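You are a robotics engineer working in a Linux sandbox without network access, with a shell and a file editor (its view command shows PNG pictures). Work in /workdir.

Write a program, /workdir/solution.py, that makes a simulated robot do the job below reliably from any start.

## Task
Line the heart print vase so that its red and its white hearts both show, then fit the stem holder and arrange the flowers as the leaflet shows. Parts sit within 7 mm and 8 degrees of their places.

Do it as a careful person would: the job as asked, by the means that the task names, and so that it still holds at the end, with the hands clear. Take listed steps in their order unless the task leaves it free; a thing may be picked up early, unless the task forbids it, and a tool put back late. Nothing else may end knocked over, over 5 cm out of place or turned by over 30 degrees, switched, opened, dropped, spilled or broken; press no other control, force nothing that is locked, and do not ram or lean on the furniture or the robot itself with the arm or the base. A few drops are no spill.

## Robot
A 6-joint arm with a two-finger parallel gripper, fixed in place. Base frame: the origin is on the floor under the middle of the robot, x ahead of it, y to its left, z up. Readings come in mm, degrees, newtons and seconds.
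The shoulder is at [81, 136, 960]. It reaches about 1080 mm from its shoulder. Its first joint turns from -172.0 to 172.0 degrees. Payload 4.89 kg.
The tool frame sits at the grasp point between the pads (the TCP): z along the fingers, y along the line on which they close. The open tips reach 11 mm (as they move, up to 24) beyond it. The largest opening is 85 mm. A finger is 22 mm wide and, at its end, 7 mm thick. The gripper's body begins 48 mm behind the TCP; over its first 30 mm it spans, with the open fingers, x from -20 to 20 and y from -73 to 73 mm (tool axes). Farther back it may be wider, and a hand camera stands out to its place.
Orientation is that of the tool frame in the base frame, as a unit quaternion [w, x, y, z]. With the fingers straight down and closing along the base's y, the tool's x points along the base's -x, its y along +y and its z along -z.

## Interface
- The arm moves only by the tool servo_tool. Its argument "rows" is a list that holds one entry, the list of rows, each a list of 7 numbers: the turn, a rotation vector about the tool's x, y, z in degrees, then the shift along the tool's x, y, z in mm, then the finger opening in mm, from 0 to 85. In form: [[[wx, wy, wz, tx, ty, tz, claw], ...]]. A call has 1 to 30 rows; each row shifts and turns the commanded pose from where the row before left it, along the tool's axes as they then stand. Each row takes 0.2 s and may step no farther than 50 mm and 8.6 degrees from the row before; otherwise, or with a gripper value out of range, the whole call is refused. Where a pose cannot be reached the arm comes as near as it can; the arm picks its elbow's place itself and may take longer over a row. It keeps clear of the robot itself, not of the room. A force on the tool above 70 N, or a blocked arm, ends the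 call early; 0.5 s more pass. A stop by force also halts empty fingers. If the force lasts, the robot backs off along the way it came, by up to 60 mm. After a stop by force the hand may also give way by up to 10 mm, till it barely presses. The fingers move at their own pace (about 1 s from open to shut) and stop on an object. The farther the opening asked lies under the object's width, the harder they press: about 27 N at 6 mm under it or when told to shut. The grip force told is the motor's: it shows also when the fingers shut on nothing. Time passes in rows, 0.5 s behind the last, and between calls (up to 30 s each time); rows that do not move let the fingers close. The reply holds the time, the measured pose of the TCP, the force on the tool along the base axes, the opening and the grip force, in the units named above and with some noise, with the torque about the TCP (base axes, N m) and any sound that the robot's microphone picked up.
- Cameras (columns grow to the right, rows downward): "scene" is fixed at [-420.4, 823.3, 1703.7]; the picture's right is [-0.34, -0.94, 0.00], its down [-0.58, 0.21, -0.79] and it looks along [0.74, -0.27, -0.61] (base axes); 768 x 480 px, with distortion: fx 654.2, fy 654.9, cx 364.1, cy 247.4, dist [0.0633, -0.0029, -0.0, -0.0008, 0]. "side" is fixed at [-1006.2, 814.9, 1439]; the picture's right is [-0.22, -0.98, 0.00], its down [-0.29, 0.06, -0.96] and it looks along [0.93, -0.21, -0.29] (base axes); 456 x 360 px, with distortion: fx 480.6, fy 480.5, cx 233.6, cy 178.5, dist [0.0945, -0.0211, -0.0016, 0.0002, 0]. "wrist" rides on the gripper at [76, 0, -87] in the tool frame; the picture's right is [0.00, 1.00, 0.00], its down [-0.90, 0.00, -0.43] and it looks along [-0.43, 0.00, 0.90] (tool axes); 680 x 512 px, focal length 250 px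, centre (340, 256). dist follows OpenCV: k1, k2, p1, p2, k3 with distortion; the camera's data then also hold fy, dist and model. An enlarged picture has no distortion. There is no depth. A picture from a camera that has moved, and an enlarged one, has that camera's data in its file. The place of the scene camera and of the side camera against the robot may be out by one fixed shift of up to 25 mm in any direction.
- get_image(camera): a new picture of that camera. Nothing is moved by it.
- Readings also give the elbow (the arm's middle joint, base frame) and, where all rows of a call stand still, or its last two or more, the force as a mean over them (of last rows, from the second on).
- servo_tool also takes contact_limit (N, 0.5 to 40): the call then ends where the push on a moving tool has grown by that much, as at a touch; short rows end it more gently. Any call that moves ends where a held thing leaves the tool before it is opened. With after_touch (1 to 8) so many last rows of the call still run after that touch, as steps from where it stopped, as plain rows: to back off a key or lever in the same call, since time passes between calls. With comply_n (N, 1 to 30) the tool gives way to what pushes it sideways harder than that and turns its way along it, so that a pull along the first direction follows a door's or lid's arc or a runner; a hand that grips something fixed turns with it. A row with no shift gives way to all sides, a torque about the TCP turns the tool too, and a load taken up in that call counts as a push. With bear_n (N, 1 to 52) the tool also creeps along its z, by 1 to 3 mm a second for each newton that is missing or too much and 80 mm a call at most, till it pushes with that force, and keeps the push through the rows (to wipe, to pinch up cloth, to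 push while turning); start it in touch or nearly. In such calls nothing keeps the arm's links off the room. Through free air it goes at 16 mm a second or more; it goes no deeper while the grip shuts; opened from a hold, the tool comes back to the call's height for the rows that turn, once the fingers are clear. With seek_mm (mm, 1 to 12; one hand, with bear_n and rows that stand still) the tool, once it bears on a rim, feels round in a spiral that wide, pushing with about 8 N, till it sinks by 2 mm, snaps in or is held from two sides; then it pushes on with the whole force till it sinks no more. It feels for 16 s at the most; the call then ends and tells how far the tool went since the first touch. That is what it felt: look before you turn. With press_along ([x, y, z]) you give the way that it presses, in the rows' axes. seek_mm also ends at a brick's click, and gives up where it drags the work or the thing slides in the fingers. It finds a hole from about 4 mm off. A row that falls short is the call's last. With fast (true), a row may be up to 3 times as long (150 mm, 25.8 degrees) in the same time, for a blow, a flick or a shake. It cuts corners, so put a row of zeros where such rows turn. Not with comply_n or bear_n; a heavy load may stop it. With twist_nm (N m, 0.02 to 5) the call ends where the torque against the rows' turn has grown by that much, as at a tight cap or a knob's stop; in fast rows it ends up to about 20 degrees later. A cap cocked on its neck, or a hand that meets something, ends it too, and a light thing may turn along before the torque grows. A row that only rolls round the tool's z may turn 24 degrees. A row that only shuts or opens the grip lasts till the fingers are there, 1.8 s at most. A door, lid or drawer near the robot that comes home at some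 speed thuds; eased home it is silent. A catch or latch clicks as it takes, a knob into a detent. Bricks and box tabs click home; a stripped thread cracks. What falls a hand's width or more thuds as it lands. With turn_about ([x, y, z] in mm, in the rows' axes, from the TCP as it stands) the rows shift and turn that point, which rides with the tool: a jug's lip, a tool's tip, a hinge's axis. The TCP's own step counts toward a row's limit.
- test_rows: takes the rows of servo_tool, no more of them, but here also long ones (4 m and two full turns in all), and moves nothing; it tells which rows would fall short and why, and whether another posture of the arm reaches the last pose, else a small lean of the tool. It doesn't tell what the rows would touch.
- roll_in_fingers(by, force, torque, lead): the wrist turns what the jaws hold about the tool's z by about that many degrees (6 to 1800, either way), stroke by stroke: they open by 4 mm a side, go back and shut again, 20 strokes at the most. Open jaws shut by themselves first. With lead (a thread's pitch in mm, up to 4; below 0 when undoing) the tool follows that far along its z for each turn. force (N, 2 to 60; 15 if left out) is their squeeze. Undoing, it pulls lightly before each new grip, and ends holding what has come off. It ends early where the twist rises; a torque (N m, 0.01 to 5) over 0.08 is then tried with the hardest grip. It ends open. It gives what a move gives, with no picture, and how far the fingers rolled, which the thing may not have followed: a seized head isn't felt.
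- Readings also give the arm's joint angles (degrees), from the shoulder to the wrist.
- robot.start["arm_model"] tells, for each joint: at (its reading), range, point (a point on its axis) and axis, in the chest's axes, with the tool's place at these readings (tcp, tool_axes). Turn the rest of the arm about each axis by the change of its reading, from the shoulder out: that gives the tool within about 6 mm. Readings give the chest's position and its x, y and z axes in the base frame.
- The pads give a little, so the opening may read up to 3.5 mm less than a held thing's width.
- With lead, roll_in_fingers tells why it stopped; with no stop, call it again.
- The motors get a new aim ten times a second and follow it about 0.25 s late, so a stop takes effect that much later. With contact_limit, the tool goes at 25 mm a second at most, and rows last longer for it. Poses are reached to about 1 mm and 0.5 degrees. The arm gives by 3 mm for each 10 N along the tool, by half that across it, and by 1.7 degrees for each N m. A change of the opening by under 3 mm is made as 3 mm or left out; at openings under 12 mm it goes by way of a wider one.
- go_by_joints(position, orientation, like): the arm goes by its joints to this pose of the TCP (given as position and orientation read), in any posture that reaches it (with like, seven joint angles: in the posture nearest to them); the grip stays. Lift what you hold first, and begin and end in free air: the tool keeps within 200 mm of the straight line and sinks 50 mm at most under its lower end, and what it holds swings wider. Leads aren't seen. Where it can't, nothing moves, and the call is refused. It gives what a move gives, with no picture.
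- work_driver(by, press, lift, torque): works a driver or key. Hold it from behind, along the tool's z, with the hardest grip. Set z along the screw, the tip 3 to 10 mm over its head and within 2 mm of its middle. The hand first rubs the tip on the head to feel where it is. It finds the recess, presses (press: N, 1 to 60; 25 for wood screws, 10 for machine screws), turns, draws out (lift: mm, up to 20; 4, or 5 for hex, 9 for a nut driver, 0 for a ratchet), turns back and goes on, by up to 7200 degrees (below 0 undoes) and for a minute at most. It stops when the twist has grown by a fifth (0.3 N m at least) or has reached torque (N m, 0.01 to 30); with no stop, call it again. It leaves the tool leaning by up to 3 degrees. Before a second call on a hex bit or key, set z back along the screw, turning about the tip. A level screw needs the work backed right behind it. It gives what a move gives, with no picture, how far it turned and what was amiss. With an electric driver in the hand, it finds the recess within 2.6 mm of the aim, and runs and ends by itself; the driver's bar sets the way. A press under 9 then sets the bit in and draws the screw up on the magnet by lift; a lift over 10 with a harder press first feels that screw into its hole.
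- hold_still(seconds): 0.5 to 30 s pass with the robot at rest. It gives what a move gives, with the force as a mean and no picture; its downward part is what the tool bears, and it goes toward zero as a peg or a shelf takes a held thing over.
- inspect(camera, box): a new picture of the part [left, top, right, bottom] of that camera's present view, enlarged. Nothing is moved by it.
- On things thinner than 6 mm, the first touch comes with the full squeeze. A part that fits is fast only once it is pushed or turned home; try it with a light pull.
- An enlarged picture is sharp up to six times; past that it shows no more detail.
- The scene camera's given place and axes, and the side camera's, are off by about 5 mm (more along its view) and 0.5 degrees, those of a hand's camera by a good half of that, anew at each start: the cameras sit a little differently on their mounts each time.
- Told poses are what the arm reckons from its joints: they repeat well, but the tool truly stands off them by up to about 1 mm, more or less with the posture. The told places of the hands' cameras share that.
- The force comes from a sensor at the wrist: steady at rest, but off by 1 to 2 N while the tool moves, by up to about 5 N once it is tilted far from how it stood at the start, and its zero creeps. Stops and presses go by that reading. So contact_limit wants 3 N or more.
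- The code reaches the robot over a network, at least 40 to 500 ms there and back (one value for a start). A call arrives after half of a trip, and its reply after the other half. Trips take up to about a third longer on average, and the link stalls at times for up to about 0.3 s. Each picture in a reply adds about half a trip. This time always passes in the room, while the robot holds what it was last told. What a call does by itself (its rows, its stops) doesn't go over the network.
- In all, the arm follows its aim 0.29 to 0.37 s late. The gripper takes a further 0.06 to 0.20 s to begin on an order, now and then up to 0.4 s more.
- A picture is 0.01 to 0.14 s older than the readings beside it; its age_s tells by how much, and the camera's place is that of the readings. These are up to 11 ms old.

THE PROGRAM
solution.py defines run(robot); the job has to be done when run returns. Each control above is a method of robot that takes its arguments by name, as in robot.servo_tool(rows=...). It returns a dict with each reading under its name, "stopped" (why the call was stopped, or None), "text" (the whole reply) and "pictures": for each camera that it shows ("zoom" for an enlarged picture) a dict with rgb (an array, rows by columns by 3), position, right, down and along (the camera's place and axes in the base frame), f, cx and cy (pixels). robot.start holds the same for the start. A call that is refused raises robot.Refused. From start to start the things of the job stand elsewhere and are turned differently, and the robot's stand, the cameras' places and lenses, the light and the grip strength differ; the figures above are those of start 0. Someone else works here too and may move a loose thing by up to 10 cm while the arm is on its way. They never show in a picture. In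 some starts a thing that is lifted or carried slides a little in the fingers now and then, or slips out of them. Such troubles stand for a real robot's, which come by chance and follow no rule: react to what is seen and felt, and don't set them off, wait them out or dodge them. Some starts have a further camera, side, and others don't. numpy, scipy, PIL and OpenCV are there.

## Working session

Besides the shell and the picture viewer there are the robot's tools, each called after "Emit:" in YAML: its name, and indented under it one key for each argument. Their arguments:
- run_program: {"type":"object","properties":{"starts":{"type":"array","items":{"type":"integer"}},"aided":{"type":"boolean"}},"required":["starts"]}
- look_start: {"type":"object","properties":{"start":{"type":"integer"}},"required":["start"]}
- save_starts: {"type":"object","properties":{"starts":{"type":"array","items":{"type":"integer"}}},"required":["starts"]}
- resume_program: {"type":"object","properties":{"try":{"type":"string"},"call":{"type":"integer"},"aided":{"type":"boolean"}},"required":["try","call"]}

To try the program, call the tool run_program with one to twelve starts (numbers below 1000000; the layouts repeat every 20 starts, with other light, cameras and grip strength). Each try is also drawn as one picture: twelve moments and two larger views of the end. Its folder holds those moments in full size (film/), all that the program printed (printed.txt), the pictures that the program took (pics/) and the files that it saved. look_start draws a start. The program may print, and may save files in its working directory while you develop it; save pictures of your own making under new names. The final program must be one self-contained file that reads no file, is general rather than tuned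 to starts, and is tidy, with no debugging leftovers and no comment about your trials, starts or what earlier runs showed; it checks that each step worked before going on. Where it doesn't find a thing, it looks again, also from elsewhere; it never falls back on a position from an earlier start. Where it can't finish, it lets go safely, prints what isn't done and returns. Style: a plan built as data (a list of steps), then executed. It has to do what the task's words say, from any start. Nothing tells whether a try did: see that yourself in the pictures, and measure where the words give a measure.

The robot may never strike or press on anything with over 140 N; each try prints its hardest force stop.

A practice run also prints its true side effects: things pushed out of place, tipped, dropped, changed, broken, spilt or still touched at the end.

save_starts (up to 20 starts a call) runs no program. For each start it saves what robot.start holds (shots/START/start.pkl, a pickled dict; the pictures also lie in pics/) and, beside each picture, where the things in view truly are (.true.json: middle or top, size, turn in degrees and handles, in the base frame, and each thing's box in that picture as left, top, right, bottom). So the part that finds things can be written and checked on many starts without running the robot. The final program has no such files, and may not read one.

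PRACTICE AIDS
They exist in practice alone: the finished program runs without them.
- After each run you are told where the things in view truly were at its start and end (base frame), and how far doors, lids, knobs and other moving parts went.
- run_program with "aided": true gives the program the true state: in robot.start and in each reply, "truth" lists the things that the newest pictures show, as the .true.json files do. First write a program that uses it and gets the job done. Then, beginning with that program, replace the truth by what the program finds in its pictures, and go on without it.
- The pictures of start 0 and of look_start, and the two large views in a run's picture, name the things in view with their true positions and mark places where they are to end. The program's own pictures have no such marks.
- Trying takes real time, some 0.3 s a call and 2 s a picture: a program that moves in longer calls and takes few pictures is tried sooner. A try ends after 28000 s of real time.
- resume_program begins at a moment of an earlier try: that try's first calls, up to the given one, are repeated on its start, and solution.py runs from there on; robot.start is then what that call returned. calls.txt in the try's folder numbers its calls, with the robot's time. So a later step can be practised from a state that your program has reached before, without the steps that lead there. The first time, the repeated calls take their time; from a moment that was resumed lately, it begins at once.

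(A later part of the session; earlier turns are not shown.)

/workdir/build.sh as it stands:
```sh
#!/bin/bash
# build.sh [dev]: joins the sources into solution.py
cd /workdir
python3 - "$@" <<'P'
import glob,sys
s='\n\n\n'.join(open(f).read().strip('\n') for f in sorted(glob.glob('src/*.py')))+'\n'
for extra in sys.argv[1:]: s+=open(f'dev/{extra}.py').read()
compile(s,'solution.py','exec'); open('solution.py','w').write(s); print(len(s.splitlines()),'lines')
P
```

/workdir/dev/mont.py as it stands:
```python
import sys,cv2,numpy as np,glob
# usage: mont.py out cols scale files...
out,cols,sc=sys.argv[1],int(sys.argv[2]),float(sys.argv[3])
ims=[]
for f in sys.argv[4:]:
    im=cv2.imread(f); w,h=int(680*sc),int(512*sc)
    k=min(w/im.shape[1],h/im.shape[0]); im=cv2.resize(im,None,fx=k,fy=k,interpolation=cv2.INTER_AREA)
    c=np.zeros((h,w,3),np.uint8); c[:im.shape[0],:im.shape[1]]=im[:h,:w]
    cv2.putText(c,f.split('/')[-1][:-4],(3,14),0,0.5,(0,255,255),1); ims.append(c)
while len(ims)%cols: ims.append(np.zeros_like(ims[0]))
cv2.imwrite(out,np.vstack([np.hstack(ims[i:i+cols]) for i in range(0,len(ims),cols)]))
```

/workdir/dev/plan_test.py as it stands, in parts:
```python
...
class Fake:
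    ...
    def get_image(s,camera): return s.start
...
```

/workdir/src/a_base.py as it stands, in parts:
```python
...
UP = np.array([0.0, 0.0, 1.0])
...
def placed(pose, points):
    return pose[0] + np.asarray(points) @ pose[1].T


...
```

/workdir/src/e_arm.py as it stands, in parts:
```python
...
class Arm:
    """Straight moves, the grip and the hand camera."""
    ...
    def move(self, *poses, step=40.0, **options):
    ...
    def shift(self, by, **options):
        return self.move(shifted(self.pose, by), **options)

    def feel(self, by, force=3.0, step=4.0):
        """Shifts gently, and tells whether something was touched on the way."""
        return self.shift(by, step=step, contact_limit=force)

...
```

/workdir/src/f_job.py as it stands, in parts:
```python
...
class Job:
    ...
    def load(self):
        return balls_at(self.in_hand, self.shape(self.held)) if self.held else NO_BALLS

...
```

```bash
cd /workdir && python3 -c "
import pickle,numpy as np
o=pickle.load(open('runs/028_start9/map.pkl','rb'))
for k in range(0,48,4): print(o[k][0],' | '.join(f'{p[0]:5.1f}{p[1]:5.1f} h{p[2]:4.1f}' for y,p,r in o[k:k+4]))
"; grep "^\[(" runs/028_start9/log.txt; grep see_held_part runs/028_start9/log.txt | tail -1
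```

```text
-40  -2.2 -1.2 h 5.1 |  -2.4 -1.2 h 5.1 |  -1.9  0.2 h 5.0 |  -2.0  1.5 h 5.0
-40  -1.0 -0.7 h 5.1 |  -0.7 -0.8 h 0.3 |  -1.2  0.3 h 0.1 |  -1.3  1.6 h 5.0
-40   0.3 -1.6 h 5.1 |  -0.1 -0.4 h 0.2 |   0.3  0.0 h 0.3 |  -0.0  1.2 h 4.5
-40   0.7 -1.1 h 5.5 |   0.9 -1.0 h 5.6 |   1.7  0.1 h 5.4 |   0.7  1.2 h 5.1
-32  -1.8 -1.7 h 5.7 |  -2.0 -0.2 h 5.5 |  -2.2  0.3 h 5.2 |  -2.0  1.1 h 4.9
-32  -1.1 -1.8 h 5.5 |  -0.6 -0.4 h 0.4 |  -1.0 -0.1 h-0.1 |  -1.1  1.5 h 4.8
-32  -0.2 -1.1 h 0.3 |   0.0 -0.6 h 0.3 |   0.6  0.5 h 4.9 |  -0.3  1.3 h 4.7
-32   1.5 -0.8 h 5.3 |   0.6 -0.8 h 4.9 |   1.2  0.3 h 4.9 |   2.0  1.2 h 5.1
-24  -2.6 -1.4 h 5.0 |  -2.4 -0.9 h 5.1 |  -1.8  0.3 h 5.1 |  -1.9  1.6 h 5.0
-24  -1.4 -1.2 h 5.1 |  -0.6 -1.0 h 0.5 |  -1.1  0.7 h 5.0 |  -0.5  1.1 h 4.9
-24  -0.3 -1.6 h 5.4 |   0.8 -0.5 h 5.1 |   0.1  0.8 h 4.8 |   0.9  1.8 h 5.1
-24   1.3 -1.4 h 4.8 |   0.4 -0.4 h 0.2 |   1.7 -0.4 h 5.2 |   1.0  2.1 h 5.0
[([552.0, 660.0, 833.0], 51.0, 0), ([388.0, 834.0, 831.0], -49.0, 0), ([553.0, 662.0, 913.0], -38.0, 2)]
[([552.0, 660.0, 833.0], 52.0, 0), ([388.0, 834.0, 831.0], -49.0, 0), ([554.0, 662.0, 913.0], -28.0, 0)]
[([552.0, 660.0, 833.0], 52.0, 0), ([388.0, 834.0, 831.0], -49.0, 0), ([553.0, 663.0, 913.0], -20.0, 0)]
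       > see_held_part in hand [ 3.8  0.6 31. ] axis [-24.1   0.4 -52. ] | at [551.7 659.4 964.5] mid [551.7 659.4 964.5] true [([552.0, 659.0, 956.0], -40.0, 0, [928.0, 985.0])] 
```

```bash
cd /workdir && cat > dev/x1.py <<'P'
def run(robot):
    np.set_printoptions(precision=1,suppress=True)
    arm=Arm(robot); arm.opening=14
    start=arm.pose; off=np.array([2.3,.4,30.7]); centre=np.array([552.0,660.0,911])
    def truth():
        t=robot.get_image(camera='scene')['truth']
        return {x['name'][:6]:(x['centre'],x['yaw'],x['tilt']) for x in t if x['name'] in('pink card liner','stem holder','heart print vase')}
    def at(): return placed(arm.pose,off)-centre
    for rep in range(2):
      for x in (-2,-1,0,1):
        out=[]
        for y in (-1.5,-.5,.5,1.5):
            arm.move((centre+[x,y,10]-start[1]@off,start[1]))
            arm.feel(-12*UP,2.5,1); p=at()
            arm.shift((10-p[2])*UP); t=truth()
            out.append(f"{p[0]:5.1f}{p[1]:5.1f} h{p[2]:4.1f} L{t['pink c'][0][2]-835:.0f}")
        print(' | '.join(out))
      print(t)
P
./build.sh x1
```

```text
1363 lines
```

Emit:
resume_program:
  try: "020_start9"
  call: 53
  aided: true

```text
start 9: the program ran to its end; ended at 252 s after 129 calls; force stops 0; side effects: stem holder is still touched; picture: runs/029_start9/film.png
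truly, at the start (base frame, mm): heart print vase middle [552.0, 660.0, 833.0], turned 51.0 degrees; pink card liner middle [388.0, 834.0, 831.0], turned -49.0 degrees; stem holder middle [308.0, 765.0, 796.0], turned -49.0 degrees; heart pick middle [697.0, 527.0, 864.0], turned -56.0 degrees; red rose middle [653.0, 590.0, 847.0], turned -56.0 degrees; white rosebud middle [551.0, 519.0, 831.0], turned -56.0 degrees; red rose middle [738.0, 466.0, 847.0], turned -56.0 degrees; pink rosebud middle [593.0, 458.0, 831.0], turned -56.0 degrees; red rose middle [603.0, 556.0, 848.0], turned -56.0 degrees; white rosebud middle [635.0, 397.0, 831.0], turned -56.0 degrees; red rose middle [685.0, 430.0, 848.0], turned -56.0 degrees; pink rosebud middle [643.0, 492.0, 831.0], turned -56.0 degrees
truly, at the end (base frame, mm): heart print vase middle [552.0, 660.0, 833.0], turned 51.0 degrees; pink card liner middle [552.0, 660.0, 836.0], turned -60.0 degrees; stem holder middle [554.0, 661.0, 912.0], turned -38.0 degrees; heart pick middle [697.0, 527.0, 864.0], turned -56.0 degrees; red rose middle [653.0, 590.0, 847.0], turned -56.0 degrees; white rosebud middle [551.0, 519.0, 831.0], turned -56.0 degrees; red rose middle [738.0, 466.0, 847.0], turned -56.0 degrees; pink rosebud middle [593.0, 458.0, 831.0], turned -56.0 degrees; red rose middle [603.0, 556.0, 848.0], turned -56.0 degrees; white rosebud middle [635.0, 397.0, 831.0], turned -56.0 degrees; red rose middle [685.0, 430.0, 848.0], turned -56.0 degrees; pink rosebud middle [643.0, 492.0, 831.0], turned -56.0 degrees; stem block middle [644.0, 493.0, 780.0], turned -56.0 degrees; leaflet middle [784.0, 679.0, 893.0], turned -45.0 degrees; liner board middle [307.0, 846.0, 764.0], turned -49.0 degrees; teaspoon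 middle [605.0, 951.0, 767.0], turned 47.0 degrees
 -2.0 -1.3 h 7.1 L1 |  -1.5 -0.7 h 6.9 L4 |  -2.2  0.4 h 6.8 L4 |  -1.8  1.2 h 6.7 L4
 -1.4 -0.9 h 6.7 L1 |  -1.0 -0.4 h 6.4 L4 |  -0.4  0.6 h 6.0 L4 |  -0.9  1.3 h 6.2 L4
  0.0 -1.0 h 6.7 L4 |   0.5 -0.7 h 6.3 L5 |  -0.2  0.2 h 5.6 L1 |   0.2  1.7 h 5.8 L1
  1.1 -1.4 h 5.9 L1 |   1.0 -0.7 h 5.9 L1 |   1.0  0.6 h 5.8 L1 |   0.9  1.2 h 5.8 L0
{'heart ': ([552.0, 660.0, 833.0], 51.0, 0), 'pink c': ([553.0, 661.0, 835.0], -57.0, 0), 'stem h': ([554.0, 661.0, 912.0], -40.0, 1)}
 -2.8 -1.4 h 5.8 L1 |  -2.1 -0.7 h 5.8 L1 |  -1.9  0.2 h 5.9 L1 |  -1.0  1.1 h 5.8 L0
 -1.4 -1.3 h 5.4 L1 |  -1.3 -0.7 h 0.8 L0 |  -0.7  0.4 h 1.3 L0 |  -0.9  1.8 h 5.7 L1
 -0.4 -1.5 h 5.5 L1 |   0.1 -0.5 h 8.2 L1 |  -0.0  0.6 h 1.2 L0 |  -0.1  1.5 h 5.5 L1
  1.1 -1.8 h 5.8 L1 |   0.4 -0.4 h 5.6 L1 |   0.9  0.5 h 5.8 L0 |   1.3  1.3 h 5.9 L1
{'heart ': ([552.0, 660.0, 833.0], 51.0, 0), 'pink c': ([552.0, 660.0, 836.0], -60.0, 0), 'stem h': ([554.0, 661.0, 912.0], -38.0, 0)}
```

```bash
cd /workdir
for r in 3 4 6 7 10; do echo == $r; grep "=== step" runs/020_start$r/log.txt | awk '{printf "%s ", $(NF-4)}'; echo; grep -n "stopped\|out of" runs/020_start$r/log.txt | grep -v "feel<plant\|fit_holder" | cut -c1-170 | head -8; done; sed -n '/=== step 1/,/=== step 2/p' runs/020_start4/log.txt | grep -v "look<\|route\|heart_print\|fit liner" | cut -c1-130 | sed -n '6,34p'; python3 dev/mont.py v/a.png 2 1 $(ls runs/020_start4/pics/*zoom.png | tail -1) $(ls runs/020_start4/pics/*zoom.png | tail -2 | head -1)
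```

```text
== 3
1 15 33 60 83 103 122 141 159 179 196 216 232 
== 4
1 15 68 91 118 136 156 176 
76: 30   52.1 feel<line_vase                     9 [ 478.1  661.1 1034.6] F [-0.5  0.   0.9] g 70.8 4.5 stopped in row 4: the force on the tool changed by as much as was 
79: 33   56.5 feel<line_vase                     9 [ 479.3  660.9 1034.5] F [0.2 0.2 1.2] g 70.8 4.8 stopped in row 4: the force on the tool changed by as much as was ask
82: 36   61.1 feel<line_vase                     9 [ 479.6  663.  1034.1] F [-0.3  0.   1.2] g 70.3 4.5 stopped in row 5: the force on the tool changed by as much as was 
85: 39   65.7 feel<line_vase                     9 [ 477.3  662.2 1033.3] F [ 0.  -0.1  0.9] g 70.8 4.3 stopped in row 5: the force on the tool changed by as much as was 
88: 42   70.2 feel<line_vase                     9 [ 477.1  661.4 1033.5] F [0.3 0.  1.3] g 70.8 4.9 stopped in row 5: the force on the tool changed by as much as was ask
91: 45   74.7 feel<line_vase                     9 [ 477.8  659.6 1033.8] F [ 0.4 -0.3  1.3] g 70.8 4.8 stopped in row 5: the force on the tool changed by as much as was 
94: 48   79.2 feel<line_vase                     9 [ 478.8  659.9 1033.4] F [ 0.  -0.1  0.7] g 70.8 4.6 stopped in row 5: the force on the tool changed by as much as was 
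97: 51   83.7 feel<line_vase                     9 [ 481.   661.1 1033.5] F [-0.2 -0.2  1. ] g 70.8 5.2 stopped in row 5: the force on the tool changed by as much as was 
== 6
1 15 34 61 85 104 121 137 155 182 199 218 235 
== 7
1 15 37 62 83 101 121 141 190 209 228 247 265 
== 10
1 15 34 61 85 104 121 138 157 174 194 209 228 
 20   34.8 travel<pick<line_vase              3 [378.5 833.9 941.1] F [-0.2 -0.8  0.1] g 85.3 0.1  
 22   38.7 feel<pick<line_vase                10 [378.6 834.2 895.8] F [ 0.3 -0.3  0.5] g 85.3 0.0  
 24   40.7 settle<pick<line_vase              1 [378.5 833.7 896.7] F [ 0.1 -0.8  0.2] g 85.3 0.1  
 25   42.8 grip<pick<line_vase                3 [378.4 833.7 897.2] F [0.1 0.  2.6] g 70.8 5.5  
 26   45.1 pick<line_vase                     6 [378.5 833.3 946.7] F [-0.1 -0.1 -0.4] g 70.8 4.8  
 27   48.3 travel<line_vase                   8 [ 476.3  661.2 1058. ] F [0.  0.3 0.9] g 70.8 4.4  
       > see_held_part in hand [-6.4  0.6  4.8] axis [-24.7  -0.2 -51.7] | at [ 480.4  667.9 1056.4] mid [ 480.4  667.9 1056.4] tr
 29   50.2 settle<line_vase                   1 [ 478.1  660.9 1038.6] F [ 0.1 -0.5  0.6] g 70.8 4.5  
 30   52.1 feel<line_vase                     9 [ 478.1  661.1 1034.6] F [-0.5  0.   0.9] g 70.8 4.5 stopped in row 4: the force o
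 31   53.4 line_vase                          1 [ 478.2  661.4 1044.6] F [ 0.1  0.2 -0.1] g 70.8 4.8  
 32   54.6 settle<line_vase                   1 [ 479.2  661.  1039.3] F [0.3 0.  0. ] g 70.8 4.7  
 33   56.5 feel<line_vase                     9 [ 479.3  660.9 1034.5] F [0.2 0.2 1.2] g 70.8 4.8 stopped in row 4: the force on t
 34   57.8 line_vase                          1 [ 479.1  660.9 1044.5] F [ 0.2 -0.1 -0.3] g 70.8 4.4  
 35   59.0 settle<line_vase                   1 [ 479.3  662.3 1039.3] F [-0.1 -0.4  1.3] g 70.8 4.0  
 36   61.1 feel<line_vase                     9 [ 479.6  663.  1034.1] F [-0.3  0.   1.2] g 70.3 4.5 stopped in row 5: the force o
 37   62.4 line_vase                          1 [ 479.6  662.9 1044.3] F [ 0.1 -0.5 -0.2] g 70.8 4.7  
 38   63.7 settle<line_vase                   1 [ 477.4  662.6 1039.2] F [0.1 0.  0.4] g 70.8 4.8  
 39   65.7 feel<line_vase                     9 [ 477.3  662.2 1033.3] F [ 0.  -0.1  0.9] g 70.8 4.3 stopped in row 5: the force o
 40   67.0 line_vase                          1 [ 477.4  662.3 1043.5] F [-0.2 -0.2  0.3] g 70.8 4.7  
 41   68.2 settle<line_vase                   1 [ 477.1  661.4 1039.4] F [ 0.4 -0.3  0.7] g 70.8 4.6  
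 42   70.2 feel<line_vase                     9 [ 477.1  661.4 1033.5] F [0.3 0.  1.3] g 70.8 4.9 stopped in row 5: the force on t
 43   71.5 line_vase                          1 [ 476.9  661.6 1043.3] F [ 0.1 -0.5  0. ] g 70.8 4.8  
 44   72.7 settle<line_vase                   1 [ 477.5  659.3 1038.8] F [0.4 0.4 0.7] g 70.8 3.6  
 45   74.7 feel<line_vase                     9 [ 477.8  659.6 1033.8] F [ 0.4 -0.3  1.3] g 70.8 4.8 stopped in row 5: the force o
 46   76.0 line_vase                          1 [ 477.6  659.6 1043.9] F [0.1 0.1 0.5] g 70.8 4.9  
 47   77.2 settle<line_vase                   1 [ 478.7  659.3 1039.4] F [ 0.1 -0.5  0.5] g 70.8 4.8  
 48   79.2 feel<line_vase                     9 [ 478.8  659.9 1033.4] F [ 0.  -0.1  0.7] g 70.8 4.6 stopped in row 5: the force o
 49   80.5 line_vase                          1 [ 478.8  659.8 1043.8] F [ 0.2 -0.2  0.1] g 70.8 4.6  
 50   81.8 settle<line_vase                   1 [ 481.2  661.3 1038.7] F [0.4 0.2 0.4] g 70.8 4.9  
```

View /workdir/v/a.png

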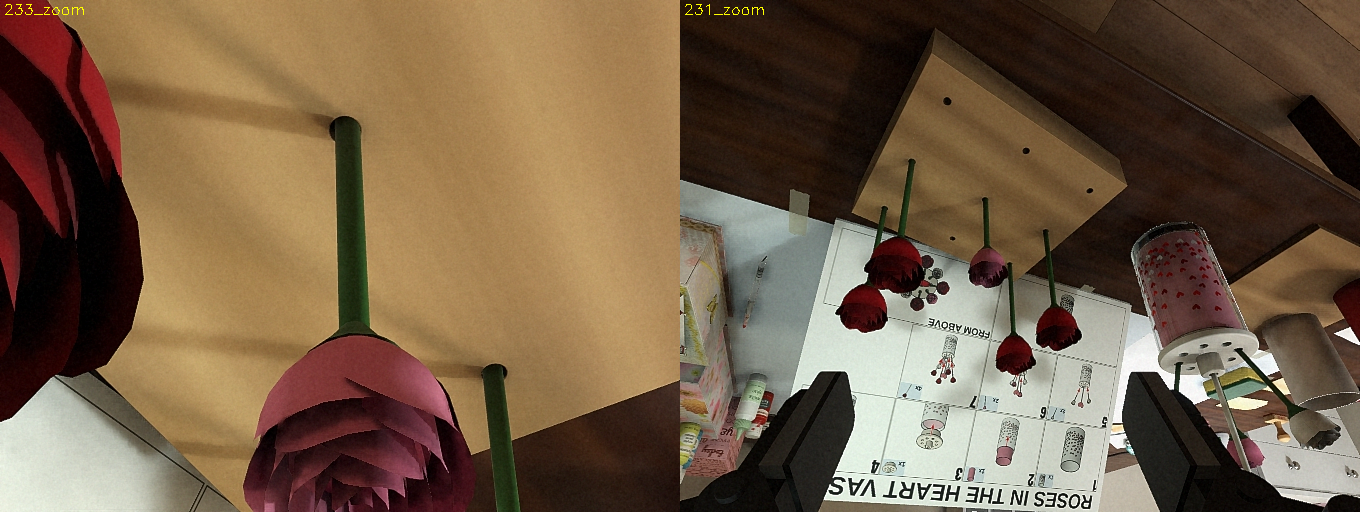

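```bash
cd /workdir && ls && wc -l src/* && cat build.sh resume.sh && cat src/a_base.py src/b_view.py
```

```text
build.sh
dev
pics
resume.sh
runs
shots
solution.py
src
start0
v
  107 src/a_base.py
  171 src/b_view.py
   95 src/c_parts.py
  171 src/d_stems.py
  259 src/e_arm.py
  538 src/f_job.py
 1341 total
#!/bin/bash
# build.sh [dev]: joins the sources into solution.py
cd /workdir
python3 - "$@" <<'P'
import glob,sys
s='\n\n\n'.join(open(f).read().strip('\n') for f in sorted(glob.glob('src/*.py')))+'\n'
for extra in sys.argv[1:]: s+=open(f'dev/{extra}.py').read()
compile(s,'solution.py','exec'); open('solution.py','w').write(s); print(len(s.splitlines()),'lines')
P
#!/bin/bash
# resume.sh RUN STEP : builds a dev solution that goes on from that step
cd /workdir
python3 - "$@" <<'P'
import sys,glob
d=glob.glob(f'runs/{sys.argv[1]}*')[0]; k=int(sys.argv[2])
open('dev/res.py','w').write(f"_RESUME[0]={open(f'{d}/state{k}.pkl','rb').read()!r}\nPLAN=PLAN[{k}:]\n")
print(d,[l for l in open(d+'/log.txt') if l.startswith(f'=== step {k} ')][0])
P
./build.sh dbg res
"""Lines the heart print vase, fits the stem holder and arranges the flowers.

Everything is measured with the hand camera. Lengths are in mm, angles in degrees.
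A pose is a pair (position, 3x3 axes) in the base frame unless it is said to be in
the hand.
"""
import contextlib
import copy
import itertools
from dataclasses import dataclass
from functools import partial

import cv2
import numpy as np
from scipy import ndimage
from scipy.optimize import least_squares, linear_sum_assignment
from scipy.spatial.transform import Rotation

UP = np.array([0.0, 0.0, 1.0])
LEVEL = np.eye(3)

# ---------------------------------------------------------------- the kit

TABLE, TABLE_BEARING = 760.0, 50.0
BOARD_HEIGHT, BLOCK_HEIGHT, BLOCK_FLOOR = 8.0, 40.0, 3.0
VASE_RADIUS, VASE_BORE, VASE_HEIGHT, VASE_FLOOR = 42.5, 39.5, 145.0, 12.0
LINER_RADIUS, LINER_HEIGHT = 37.4, 126.0
# The holder's origin is the middle of its flange's top face.
FLANGE_RADIUS, FLANGE_THICK, PLUG_RADIUS, HOLDER_DEPTH = 46.0, 6.0, 34.5, 36.0
KNOB_RADIUS, KNOB_HEIGHT, KNOB_MOUTH = 11.0, 19.3, 4.0
HOLE_RING, HOLE_LEAN, HOLE_DEPTH, MIDDLE_DEPTH = 26.3, 18.0, 33.0, 38.0
MOUTH_RING, HOLE_MOUTH = 27.2, 4.5
STEM_RADIUS = 2.0


# ---------------------------------------------------------------- geometry

def unit(v):
    v = np.asarray(v, float)
    return v / np.linalg.norm(v, axis=-1, keepdims=True)


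def heading(angle):
    a = np.radians(angle)
    return np.stack([np.cos(a), np.sin(a), 0.0 * a], -1)


def bearing(v):
    return np.degrees(np.arctan2(v[1], v[0]))


def wrap(angle, period=360.0):
    return (angle + period / 2) % period - period / 2


def turn(vector):
    return Rotation.from_rotvec(vector, degrees=True).as_matrix()


def turn_of(axes):
    return Rotation.from_matrix(axes).as_rotvec(degrees=True)


def angle_between(a, b):
    return np.degrees(np.arccos(np.clip(unit(a) @ unit(b), -1, 1)))


def frame(z, x):
    """Axes with the given z, and with x as near to the given one as can be."""
    z = unit(z)
    x = unit(x - z * (z @ x))
    return np.column_stack([x, np.cross(z, x), z])


def leaning(azimuth, tilt, axis=UP):
    """Tool axes that point down `axis`, tilted towards `azimuth`, the camera below."""
    ahead = frame(axis, heading(azimuth))[:, 0]
    t = np.radians(tilt)
    return frame(ahead * np.sin(t) - axis * np.cos(t), -ahead * np.cos(t) - axis * np.sin(t))


def compose(a, b):
    return a[0] + a[1] @ b[0], a[1] @ b[1]


def invert(a):
    return -a[1].T @ a[0], a[1].T


def shifted(pose, by):
    return pose[0] + by, pose[1]


def placed(pose, points):
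    return pose[0] + np.asarray(points) @ pose[1].T


def between(a, b, shares):
    """Positions and axes along the straight way from pose a to pose b."""
    shares = np.asarray(shares)[:, None]
    return a[0] + shares * (b[0] - a[0]), turn(shares * turn_of(b[1] @ a[1].T)) @ a[1]


def circle(radius, z=0.0, count=48):
    return radius * heading(np.arange(count) * 360.0 / count) + z * UP


# ---------------------------------------------------------------- pictures

class View:
    """A picture of the hand camera, with its mounting error taken out."""

    def __init__(self, picture, mount, tool):
        axes = np.column_stack([picture["right"], picture["down"], picture["along"]])
        self.told = np.array(picture["position"], float), Rotation.from_matrix(axes).as_matrix()
        self.tool = tool
        self.f = picture["f"]
        self.centre = np.array([picture["cx"], picture["cy"]]) - 0.5
        self.rgb = cv2.GaussianBlur(np.asarray(picture["rgb"], np.float32), (0, 0), 0.7)
        self.remount(mount)

    def remount(self, mount):
        self.eye, self.axes = compose(self.told, mount)

    def tinted(self, colour):
        """The same view, showing only how much each pixel looks like a colour."""
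        other = copy.copy(self)
        other.rgb = np.dstack([50 + 50 * likeness(self.rgb, colour)] * 3)
        return other

    def project(self, points):
        local = (points - self.eye) @ self.axes
        return self.centre + self.f * local[..., :2] / np.maximum(local[..., 2:], 1.0)

    def scale(self, point):
        """Pixels for each mm at a point."""
        return self.f / ((point - self.eye) @ self.axes[:, 2])

    def inside(self, pixels):
        height, width = self.rgb.shape[:2]
        return np.all((pixels > 1) & (pixels < [width - 2, height - 2]), axis=-1)

    def sample(self, pixels, image=None):
        image = self.rgb if image is None else image
        flat = pixels.reshape(-1, pixels.shape[-2], 2).astype(np.float32)
        out = cv2.remap(image, flat, None, cv2.INTER_LINEAR, borderMode=cv2.BORDER_REPLICATE)
        return out.reshape(pixels.shape[:-1] + image.shape[2:])


class Grid:
    """A square of level ground round a point, in which things are searched for."""

    def __init__(self, middle, half, step):
        self.step = step
        ticks = np.arange(-half, half + step / 2, step)
        x, y = np.meshgrid(middle[0] + ticks, middle[1] + ticks)
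        self.points = np.stack([x, y, 0 * x], -1)

    def flatten(self, view, z, image=None):
        """The picture laid out on the plane at height z, and where it covers that plane."""
        pixels = view.project(self.points + z * UP)
        return view.sample(pixels, image), view.inside(pixels)

    def ring_sum(self, field, radius, width, waves):
        """Mean of a complex field round a ring, weighted by exp(-i waves angle)."""
        size = int((radius + 3 * width) / self.step)
        y, x = np.mgrid[-size:size + 1, -size:size + 1] * self.step
        kernel = np.exp(-0.5 * ((np.hypot(x, y) - radius) / width) ** 2)
        kernel = kernel / kernel.sum() * np.exp(-1j * waves * np.arctan2(y, x))

        def correlate(a, b):
            return cv2.filter2D(np.float32(a), -1, np.float32(b), borderType=cv2.BORDER_CONSTANT)

        return (correlate(field.real, kernel.real) - correlate(field.imag, kernel.imag)
                + 1j * (correlate(field.real, kernel.imag) + correlate(field.imag, kernel.real)))

    def peaks(self, score, count, apart):
        """The best separate cells, as (row and column, ground point)."""
        tops = np.argwhere((score == ndimage.maximum_filter(score, int(2 * apart / self.step) | 1))
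                           & (score > 0))
        order = np.argsort(-score[tuple(tops.T)])[:count]
        return [(tuple(tops[i]), self.points[tuple(tops[i])]) for i in order]


def rim_score(grid, view, z, radius):
    """How well edges follow a level circle of this radius and height, about each cell."""
    flat, seen = grid.flatten(view, z)
    flat = np.log(flat + 25)
    slope = cv2.Sobel(flat, -1, 1, 0) + 1j * cv2.Sobel(flat, -1, 0, 1)
    field = (slope ** 2).mean(-1) * seen
    field /= np.abs(field) + 0.05
    return grid.ring_sum(field, radius, max(1.2, grid.step), 2).real


def outline(view, pose, cloud, count):
    """Points and tangents along the outline of a convex body, in the body's frame."""
    pixels = view.project(placed(pose, cloud))
    order = cv2.convexHull(pixels.astype(np.float32), returnPoints=False)[:, 0]
    order = np.append(order, order[0])
    along = np.append(0, np.cumsum(np.linalg.norm(np.diff(pixels[order], axis=0), axis=1)))
    stations = np.linspace(0, along[-1], count, endpoint=False)
    side = np.searchsorted(along, stations, "right") - 1
    sides = cloud[order[side + 1]] - cloud[order[side]]
    share = (stations - along[side]) / (along[side + 1] - along[side])
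    return cloud[order[side]] + share[:, None] * sides, unit(sides)


def ring_edge(radius, centre, count):
    points = circle(radius, 0, count)
    return points + centre, unit(np.cross(UP, points))


def join_edges(edges):
    return tuple(np.concatenate(column) for column in zip(*edges))


def match_edges(view, pose, edges, reach):
    """For each model point the nearest clear edge across it, within `reach` mm.

    Gives the points, the edges' pixels, the normals, and which points found an edge.
    """
    points, tangents = edges
    pixels = view.project(placed(pose, points))
    keep = view.inside(pixels)
    points, pixels = points[keep], pixels[keep]
    if len(points) == 0:
        return points, pixels, pixels, np.zeros(0, bool)
    along = unit(view.project(placed(pose, points + 0.2 * tangents[keep])) - pixels)
    normals = along[:, ::-1] * [1, -1]
    span = max(2.5, reach * view.scale(pose[0]))
    steps = np.arange(-span - 1, span + 1.01, 0.5)
    line = pixels[:, None] + steps[:, None] * normals[:, None]
    profile = np.log(sum(view.sample(line + k * along[:, None]) for k in (-1.2, 0, 1.2)) / 3 + 30)
    strength = np.linalg.norm(profile[:, 4:] - profile[:, :-4], axis=-1)
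    steps = steps[2:-2]
    middle = strength[:, 1:-1]
    crest = (middle >= strength[:, :-2]) & (middle > strength[:, 2:]) & (middle > 0.035)
    worth = crest * np.minimum(middle, 0.2) * np.exp(-(steps[1:-1] / span) ** 2)
    rows, best = np.arange(len(points)), worth.argmax(1) + 1
    a, b, c = (strength[rows, best + k] for k in (-1, 0, 1))
    offset = steps[best] + 0.25 * np.clip((a - c) / np.minimum(a - 2 * b + c, -1e-6), -1, 1)
    return points, pixels + offset[:, None] * normals, normals, worth.max(1) > 0


def misfit(view, pose, match):
    """Distances in mm between matched edges and the model."""
    points, pixels, normals, found = match
    gaps = ((view.project(placed(pose, points)) - pixels) * normals).sum(1)
    return gaps[found] / view.scale(pose[0])


def moved(pose, delta):
    return pose[0] + delta[:3], turn(delta[3:]) @ pose[1]


def fit(views, model, pose, slack, reaches=(4, 2.5, 1.5, 1, 0.7)):
    """Fits a model's edges to pictures.

    `slack` is how far the pose may be expected to be off: three shifts, three turns.
    Gives the pose and the share of the model's points that lie on an edge.
    """
    slack, delta = np.asarray(slack, float), np.zeros(6)
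    for reach in reaches:
        now = moved(pose, delta * slack)
        matches = [match_edges(v, now, model(v, now), reach) for v in views]

        def residuals(d):
            trial = moved(pose, d * slack)
            gaps = np.concatenate([misfit(v, trial, m) for v, m in zip(views, matches)])
            return np.append(np.sign(gaps) * np.sqrt(np.log1p((4 * gaps / reach) ** 2)), d)

        delta = least_squares(residuals, delta, max_nfev=12).x
    pose = moved(pose, delta * slack)
    good = sum((np.abs(misfit(v, pose, m)) < max(0.4, 0.8 / v.scale(pose[0]))).sum()
               for v, m in zip(views, matches))
    return pose, good / max(60, sum(len(m[0]) for m in matches))
```

```bash
cd /workdir && cat src/c_parts.py
```

```text
# ---------------------------------------------------------------- vase, liner and holder

def vase_edges(view, pose):
    """The vase's origin is the middle of its rim."""
    return join_edges([ring_edge(VASE_RADIUS, 0 * UP, 90), ring_edge(VASE_BORE, 0 * UP, 90)])


def heart_print(view, rims):
    """The share of small red specks on a vase whose rim would have its middle at each point."""
    r, g, b = np.moveaxis(view.rgb + 4, -1, 0)
    size = int(15 * view.scale(np.reshape(rims, (-1, 3)).mean(0))) | 1
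    specks = ramp(cv2.morphologyEx((r - 1.3 * np.maximum(g, b)) / (r + 30), cv2.MORPH_TOPHAT,
                                   np.ones((size, size), np.uint8)), 0.08, 0.2)
    specks = cv2.blur(specks, (size, size))
    spots = [view.project(rims + point) for z in (-130, -100, -70) for point in circle(20, z, 5)]
    return np.mean([np.minimum(view.sample(spot, specks), 0.3) * view.inside(spot) for spot in spots], 0)


def vase_guesses(grid, views, z, count):
    rim = sum(rim_score(grid, v, z, VASE_RADIUS - 1.5) for v in views)
    hearts = np.mean([heart_print(v, grid.points + z * UP) for v in views], 0)
    return [(point + z * UP, LEVEL) for _, point in grid.peaks(rim * hearts ** 2, count, 25)]


def liner_outline(view, pose, width=2 * LINER_RADIUS):
    """The liner's origin is the middle of its upper rim; a grip narrows it along its y."""
    cloud = np.vstack([circle(LINER_RADIUS, 0, 90), circle(LINER_RADIUS, -LINER_HEIGHT, 90)])
    return outline(view, pose, cloud * [1, width / (2 * LINER_RADIUS), 1], 160)


def liner_edges(view, pose, width=2 * LINER_RADIUS):
    rim, tangents = ring_edge(LINER_RADIUS, 0 * UP, 60)
    return join_edges([liner_outline(view, pose, width),
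                       (rim * [1, width / (2 * LINER_RADIUS), 1], tangents)])


def holder_edges(view, pose):
    flange = np.vstack([circle(FLANGE_RADIUS - inset, z, 72)
                        for inset, z in ((2, 0), (0.6, -0.6), (0, -2), (0, -FLANGE_THICK))])
    mouths = join_edges([ring_edge(HOLE_MOUTH, centre, 16) for centre in circle(MOUTH_RING, 0, 8)])
    knob = np.vstack([circle(KNOB_RADIUS + 1, 0, 24), circle(KNOB_RADIUS + 1, KNOB_HEIGHT, 24)])
    cover = cv2.convexHull(view.project(placed(pose, knob)).astype(np.float32))
    clear = np.array([cv2.pointPolygonTest(cover, tuple(pixel), False) < 0
                      for pixel in view.project(placed(pose, mouths[0]))])
    return join_edges([(mouths[0][clear], mouths[1][clear]), outline(view, pose, flange, 72),
                       ring_edge(KNOB_MOUTH, KNOB_HEIGHT * UP, 16)])


def hole_pattern(grid, view, z):
    """Strength and phase of a ring of eight dark holes about each cell."""
    grey = view.rgb.mean(2)
    size = int(13 * view.scale(grid.points.mean((0, 1)) + z * UP)) | 1
    around = cv2.morphologyEx(grey, cv2.MORPH_CLOSE,
                              cv2.getStructuringElement(cv2.MORPH_ELLIPSE, (size, size)))
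    dark, seen = grid.flatten(view, z, np.minimum((around - grey) / (around + 20), 0.3))
    return grid.ring_sum(dark * seen + 0j, HOLE_RING, 2.5, 8)


def holder_guesses(grid, views, z, count):
    holes = sum(hole_pattern(grid, v, z) for v in views)
    rim = sum(rim_score(grid, v, z - 2, FLANGE_RADIUS) for v in views)
    score = np.abs(holes) * ndimage.maximum_filter(np.maximum(rim, 0), int(4 / grid.step) | 1)
    return [(point + z * UP, turn(UP * -np.degrees(np.angle(holes[cell])) / 8))
            for cell, point in grid.peaks(score, count, 30)]


def rim_guesses(grid, views, z, radius, count):
    score = sum(rim_score(grid, v, z, radius) for v in views)
    return [(point + z * UP, LEVEL) for _, point in grid.peaks(score, count, 25)]


def calibrate(views, holder):
    """The camera's mounting error and the holder's pose, from several views of the holder."""
    apart = [fit([v], holder_edges, holder_guesses(Grid(holder[0], 70, 0.7), [v], holder[0][2], 1)[0],
                 (5, 5, 5, 1, 1, 5))[0] for v in views]
    matches = []
    for view, pose in zip(views, apart):
        steps = np.round(turn_of(holder[1] @ pose[1].T)[2] / 45)
        pose = pose[0], pose[1] @ turn(45 * steps * UP)
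        matches.append(match_edges(view, pose, holder_edges(view, pose), 0.7))

    def unpack(x):
        return (x[:3], turn(x[3:6])), (holder[0] + x[6:9], turn(x[9] * UP) @ holder[1])

    def residuals(x):
        mount, pose = unpack(x)
        for view in views:
            view.remount(mount)
        gaps = np.concatenate([misfit(v, pose, m) for v, m in zip(views, matches)])
        return np.concatenate([0.1 * gaps / 0.4, x[:3] / 3, x[3:6] / 0.3, [x[8] / 3]])

    best = least_squares(residuals, np.zeros(10), loss="soft_l1")
    return *unpack(best.x), np.median(np.abs(residuals(best.x)[:-7])) * 4
```

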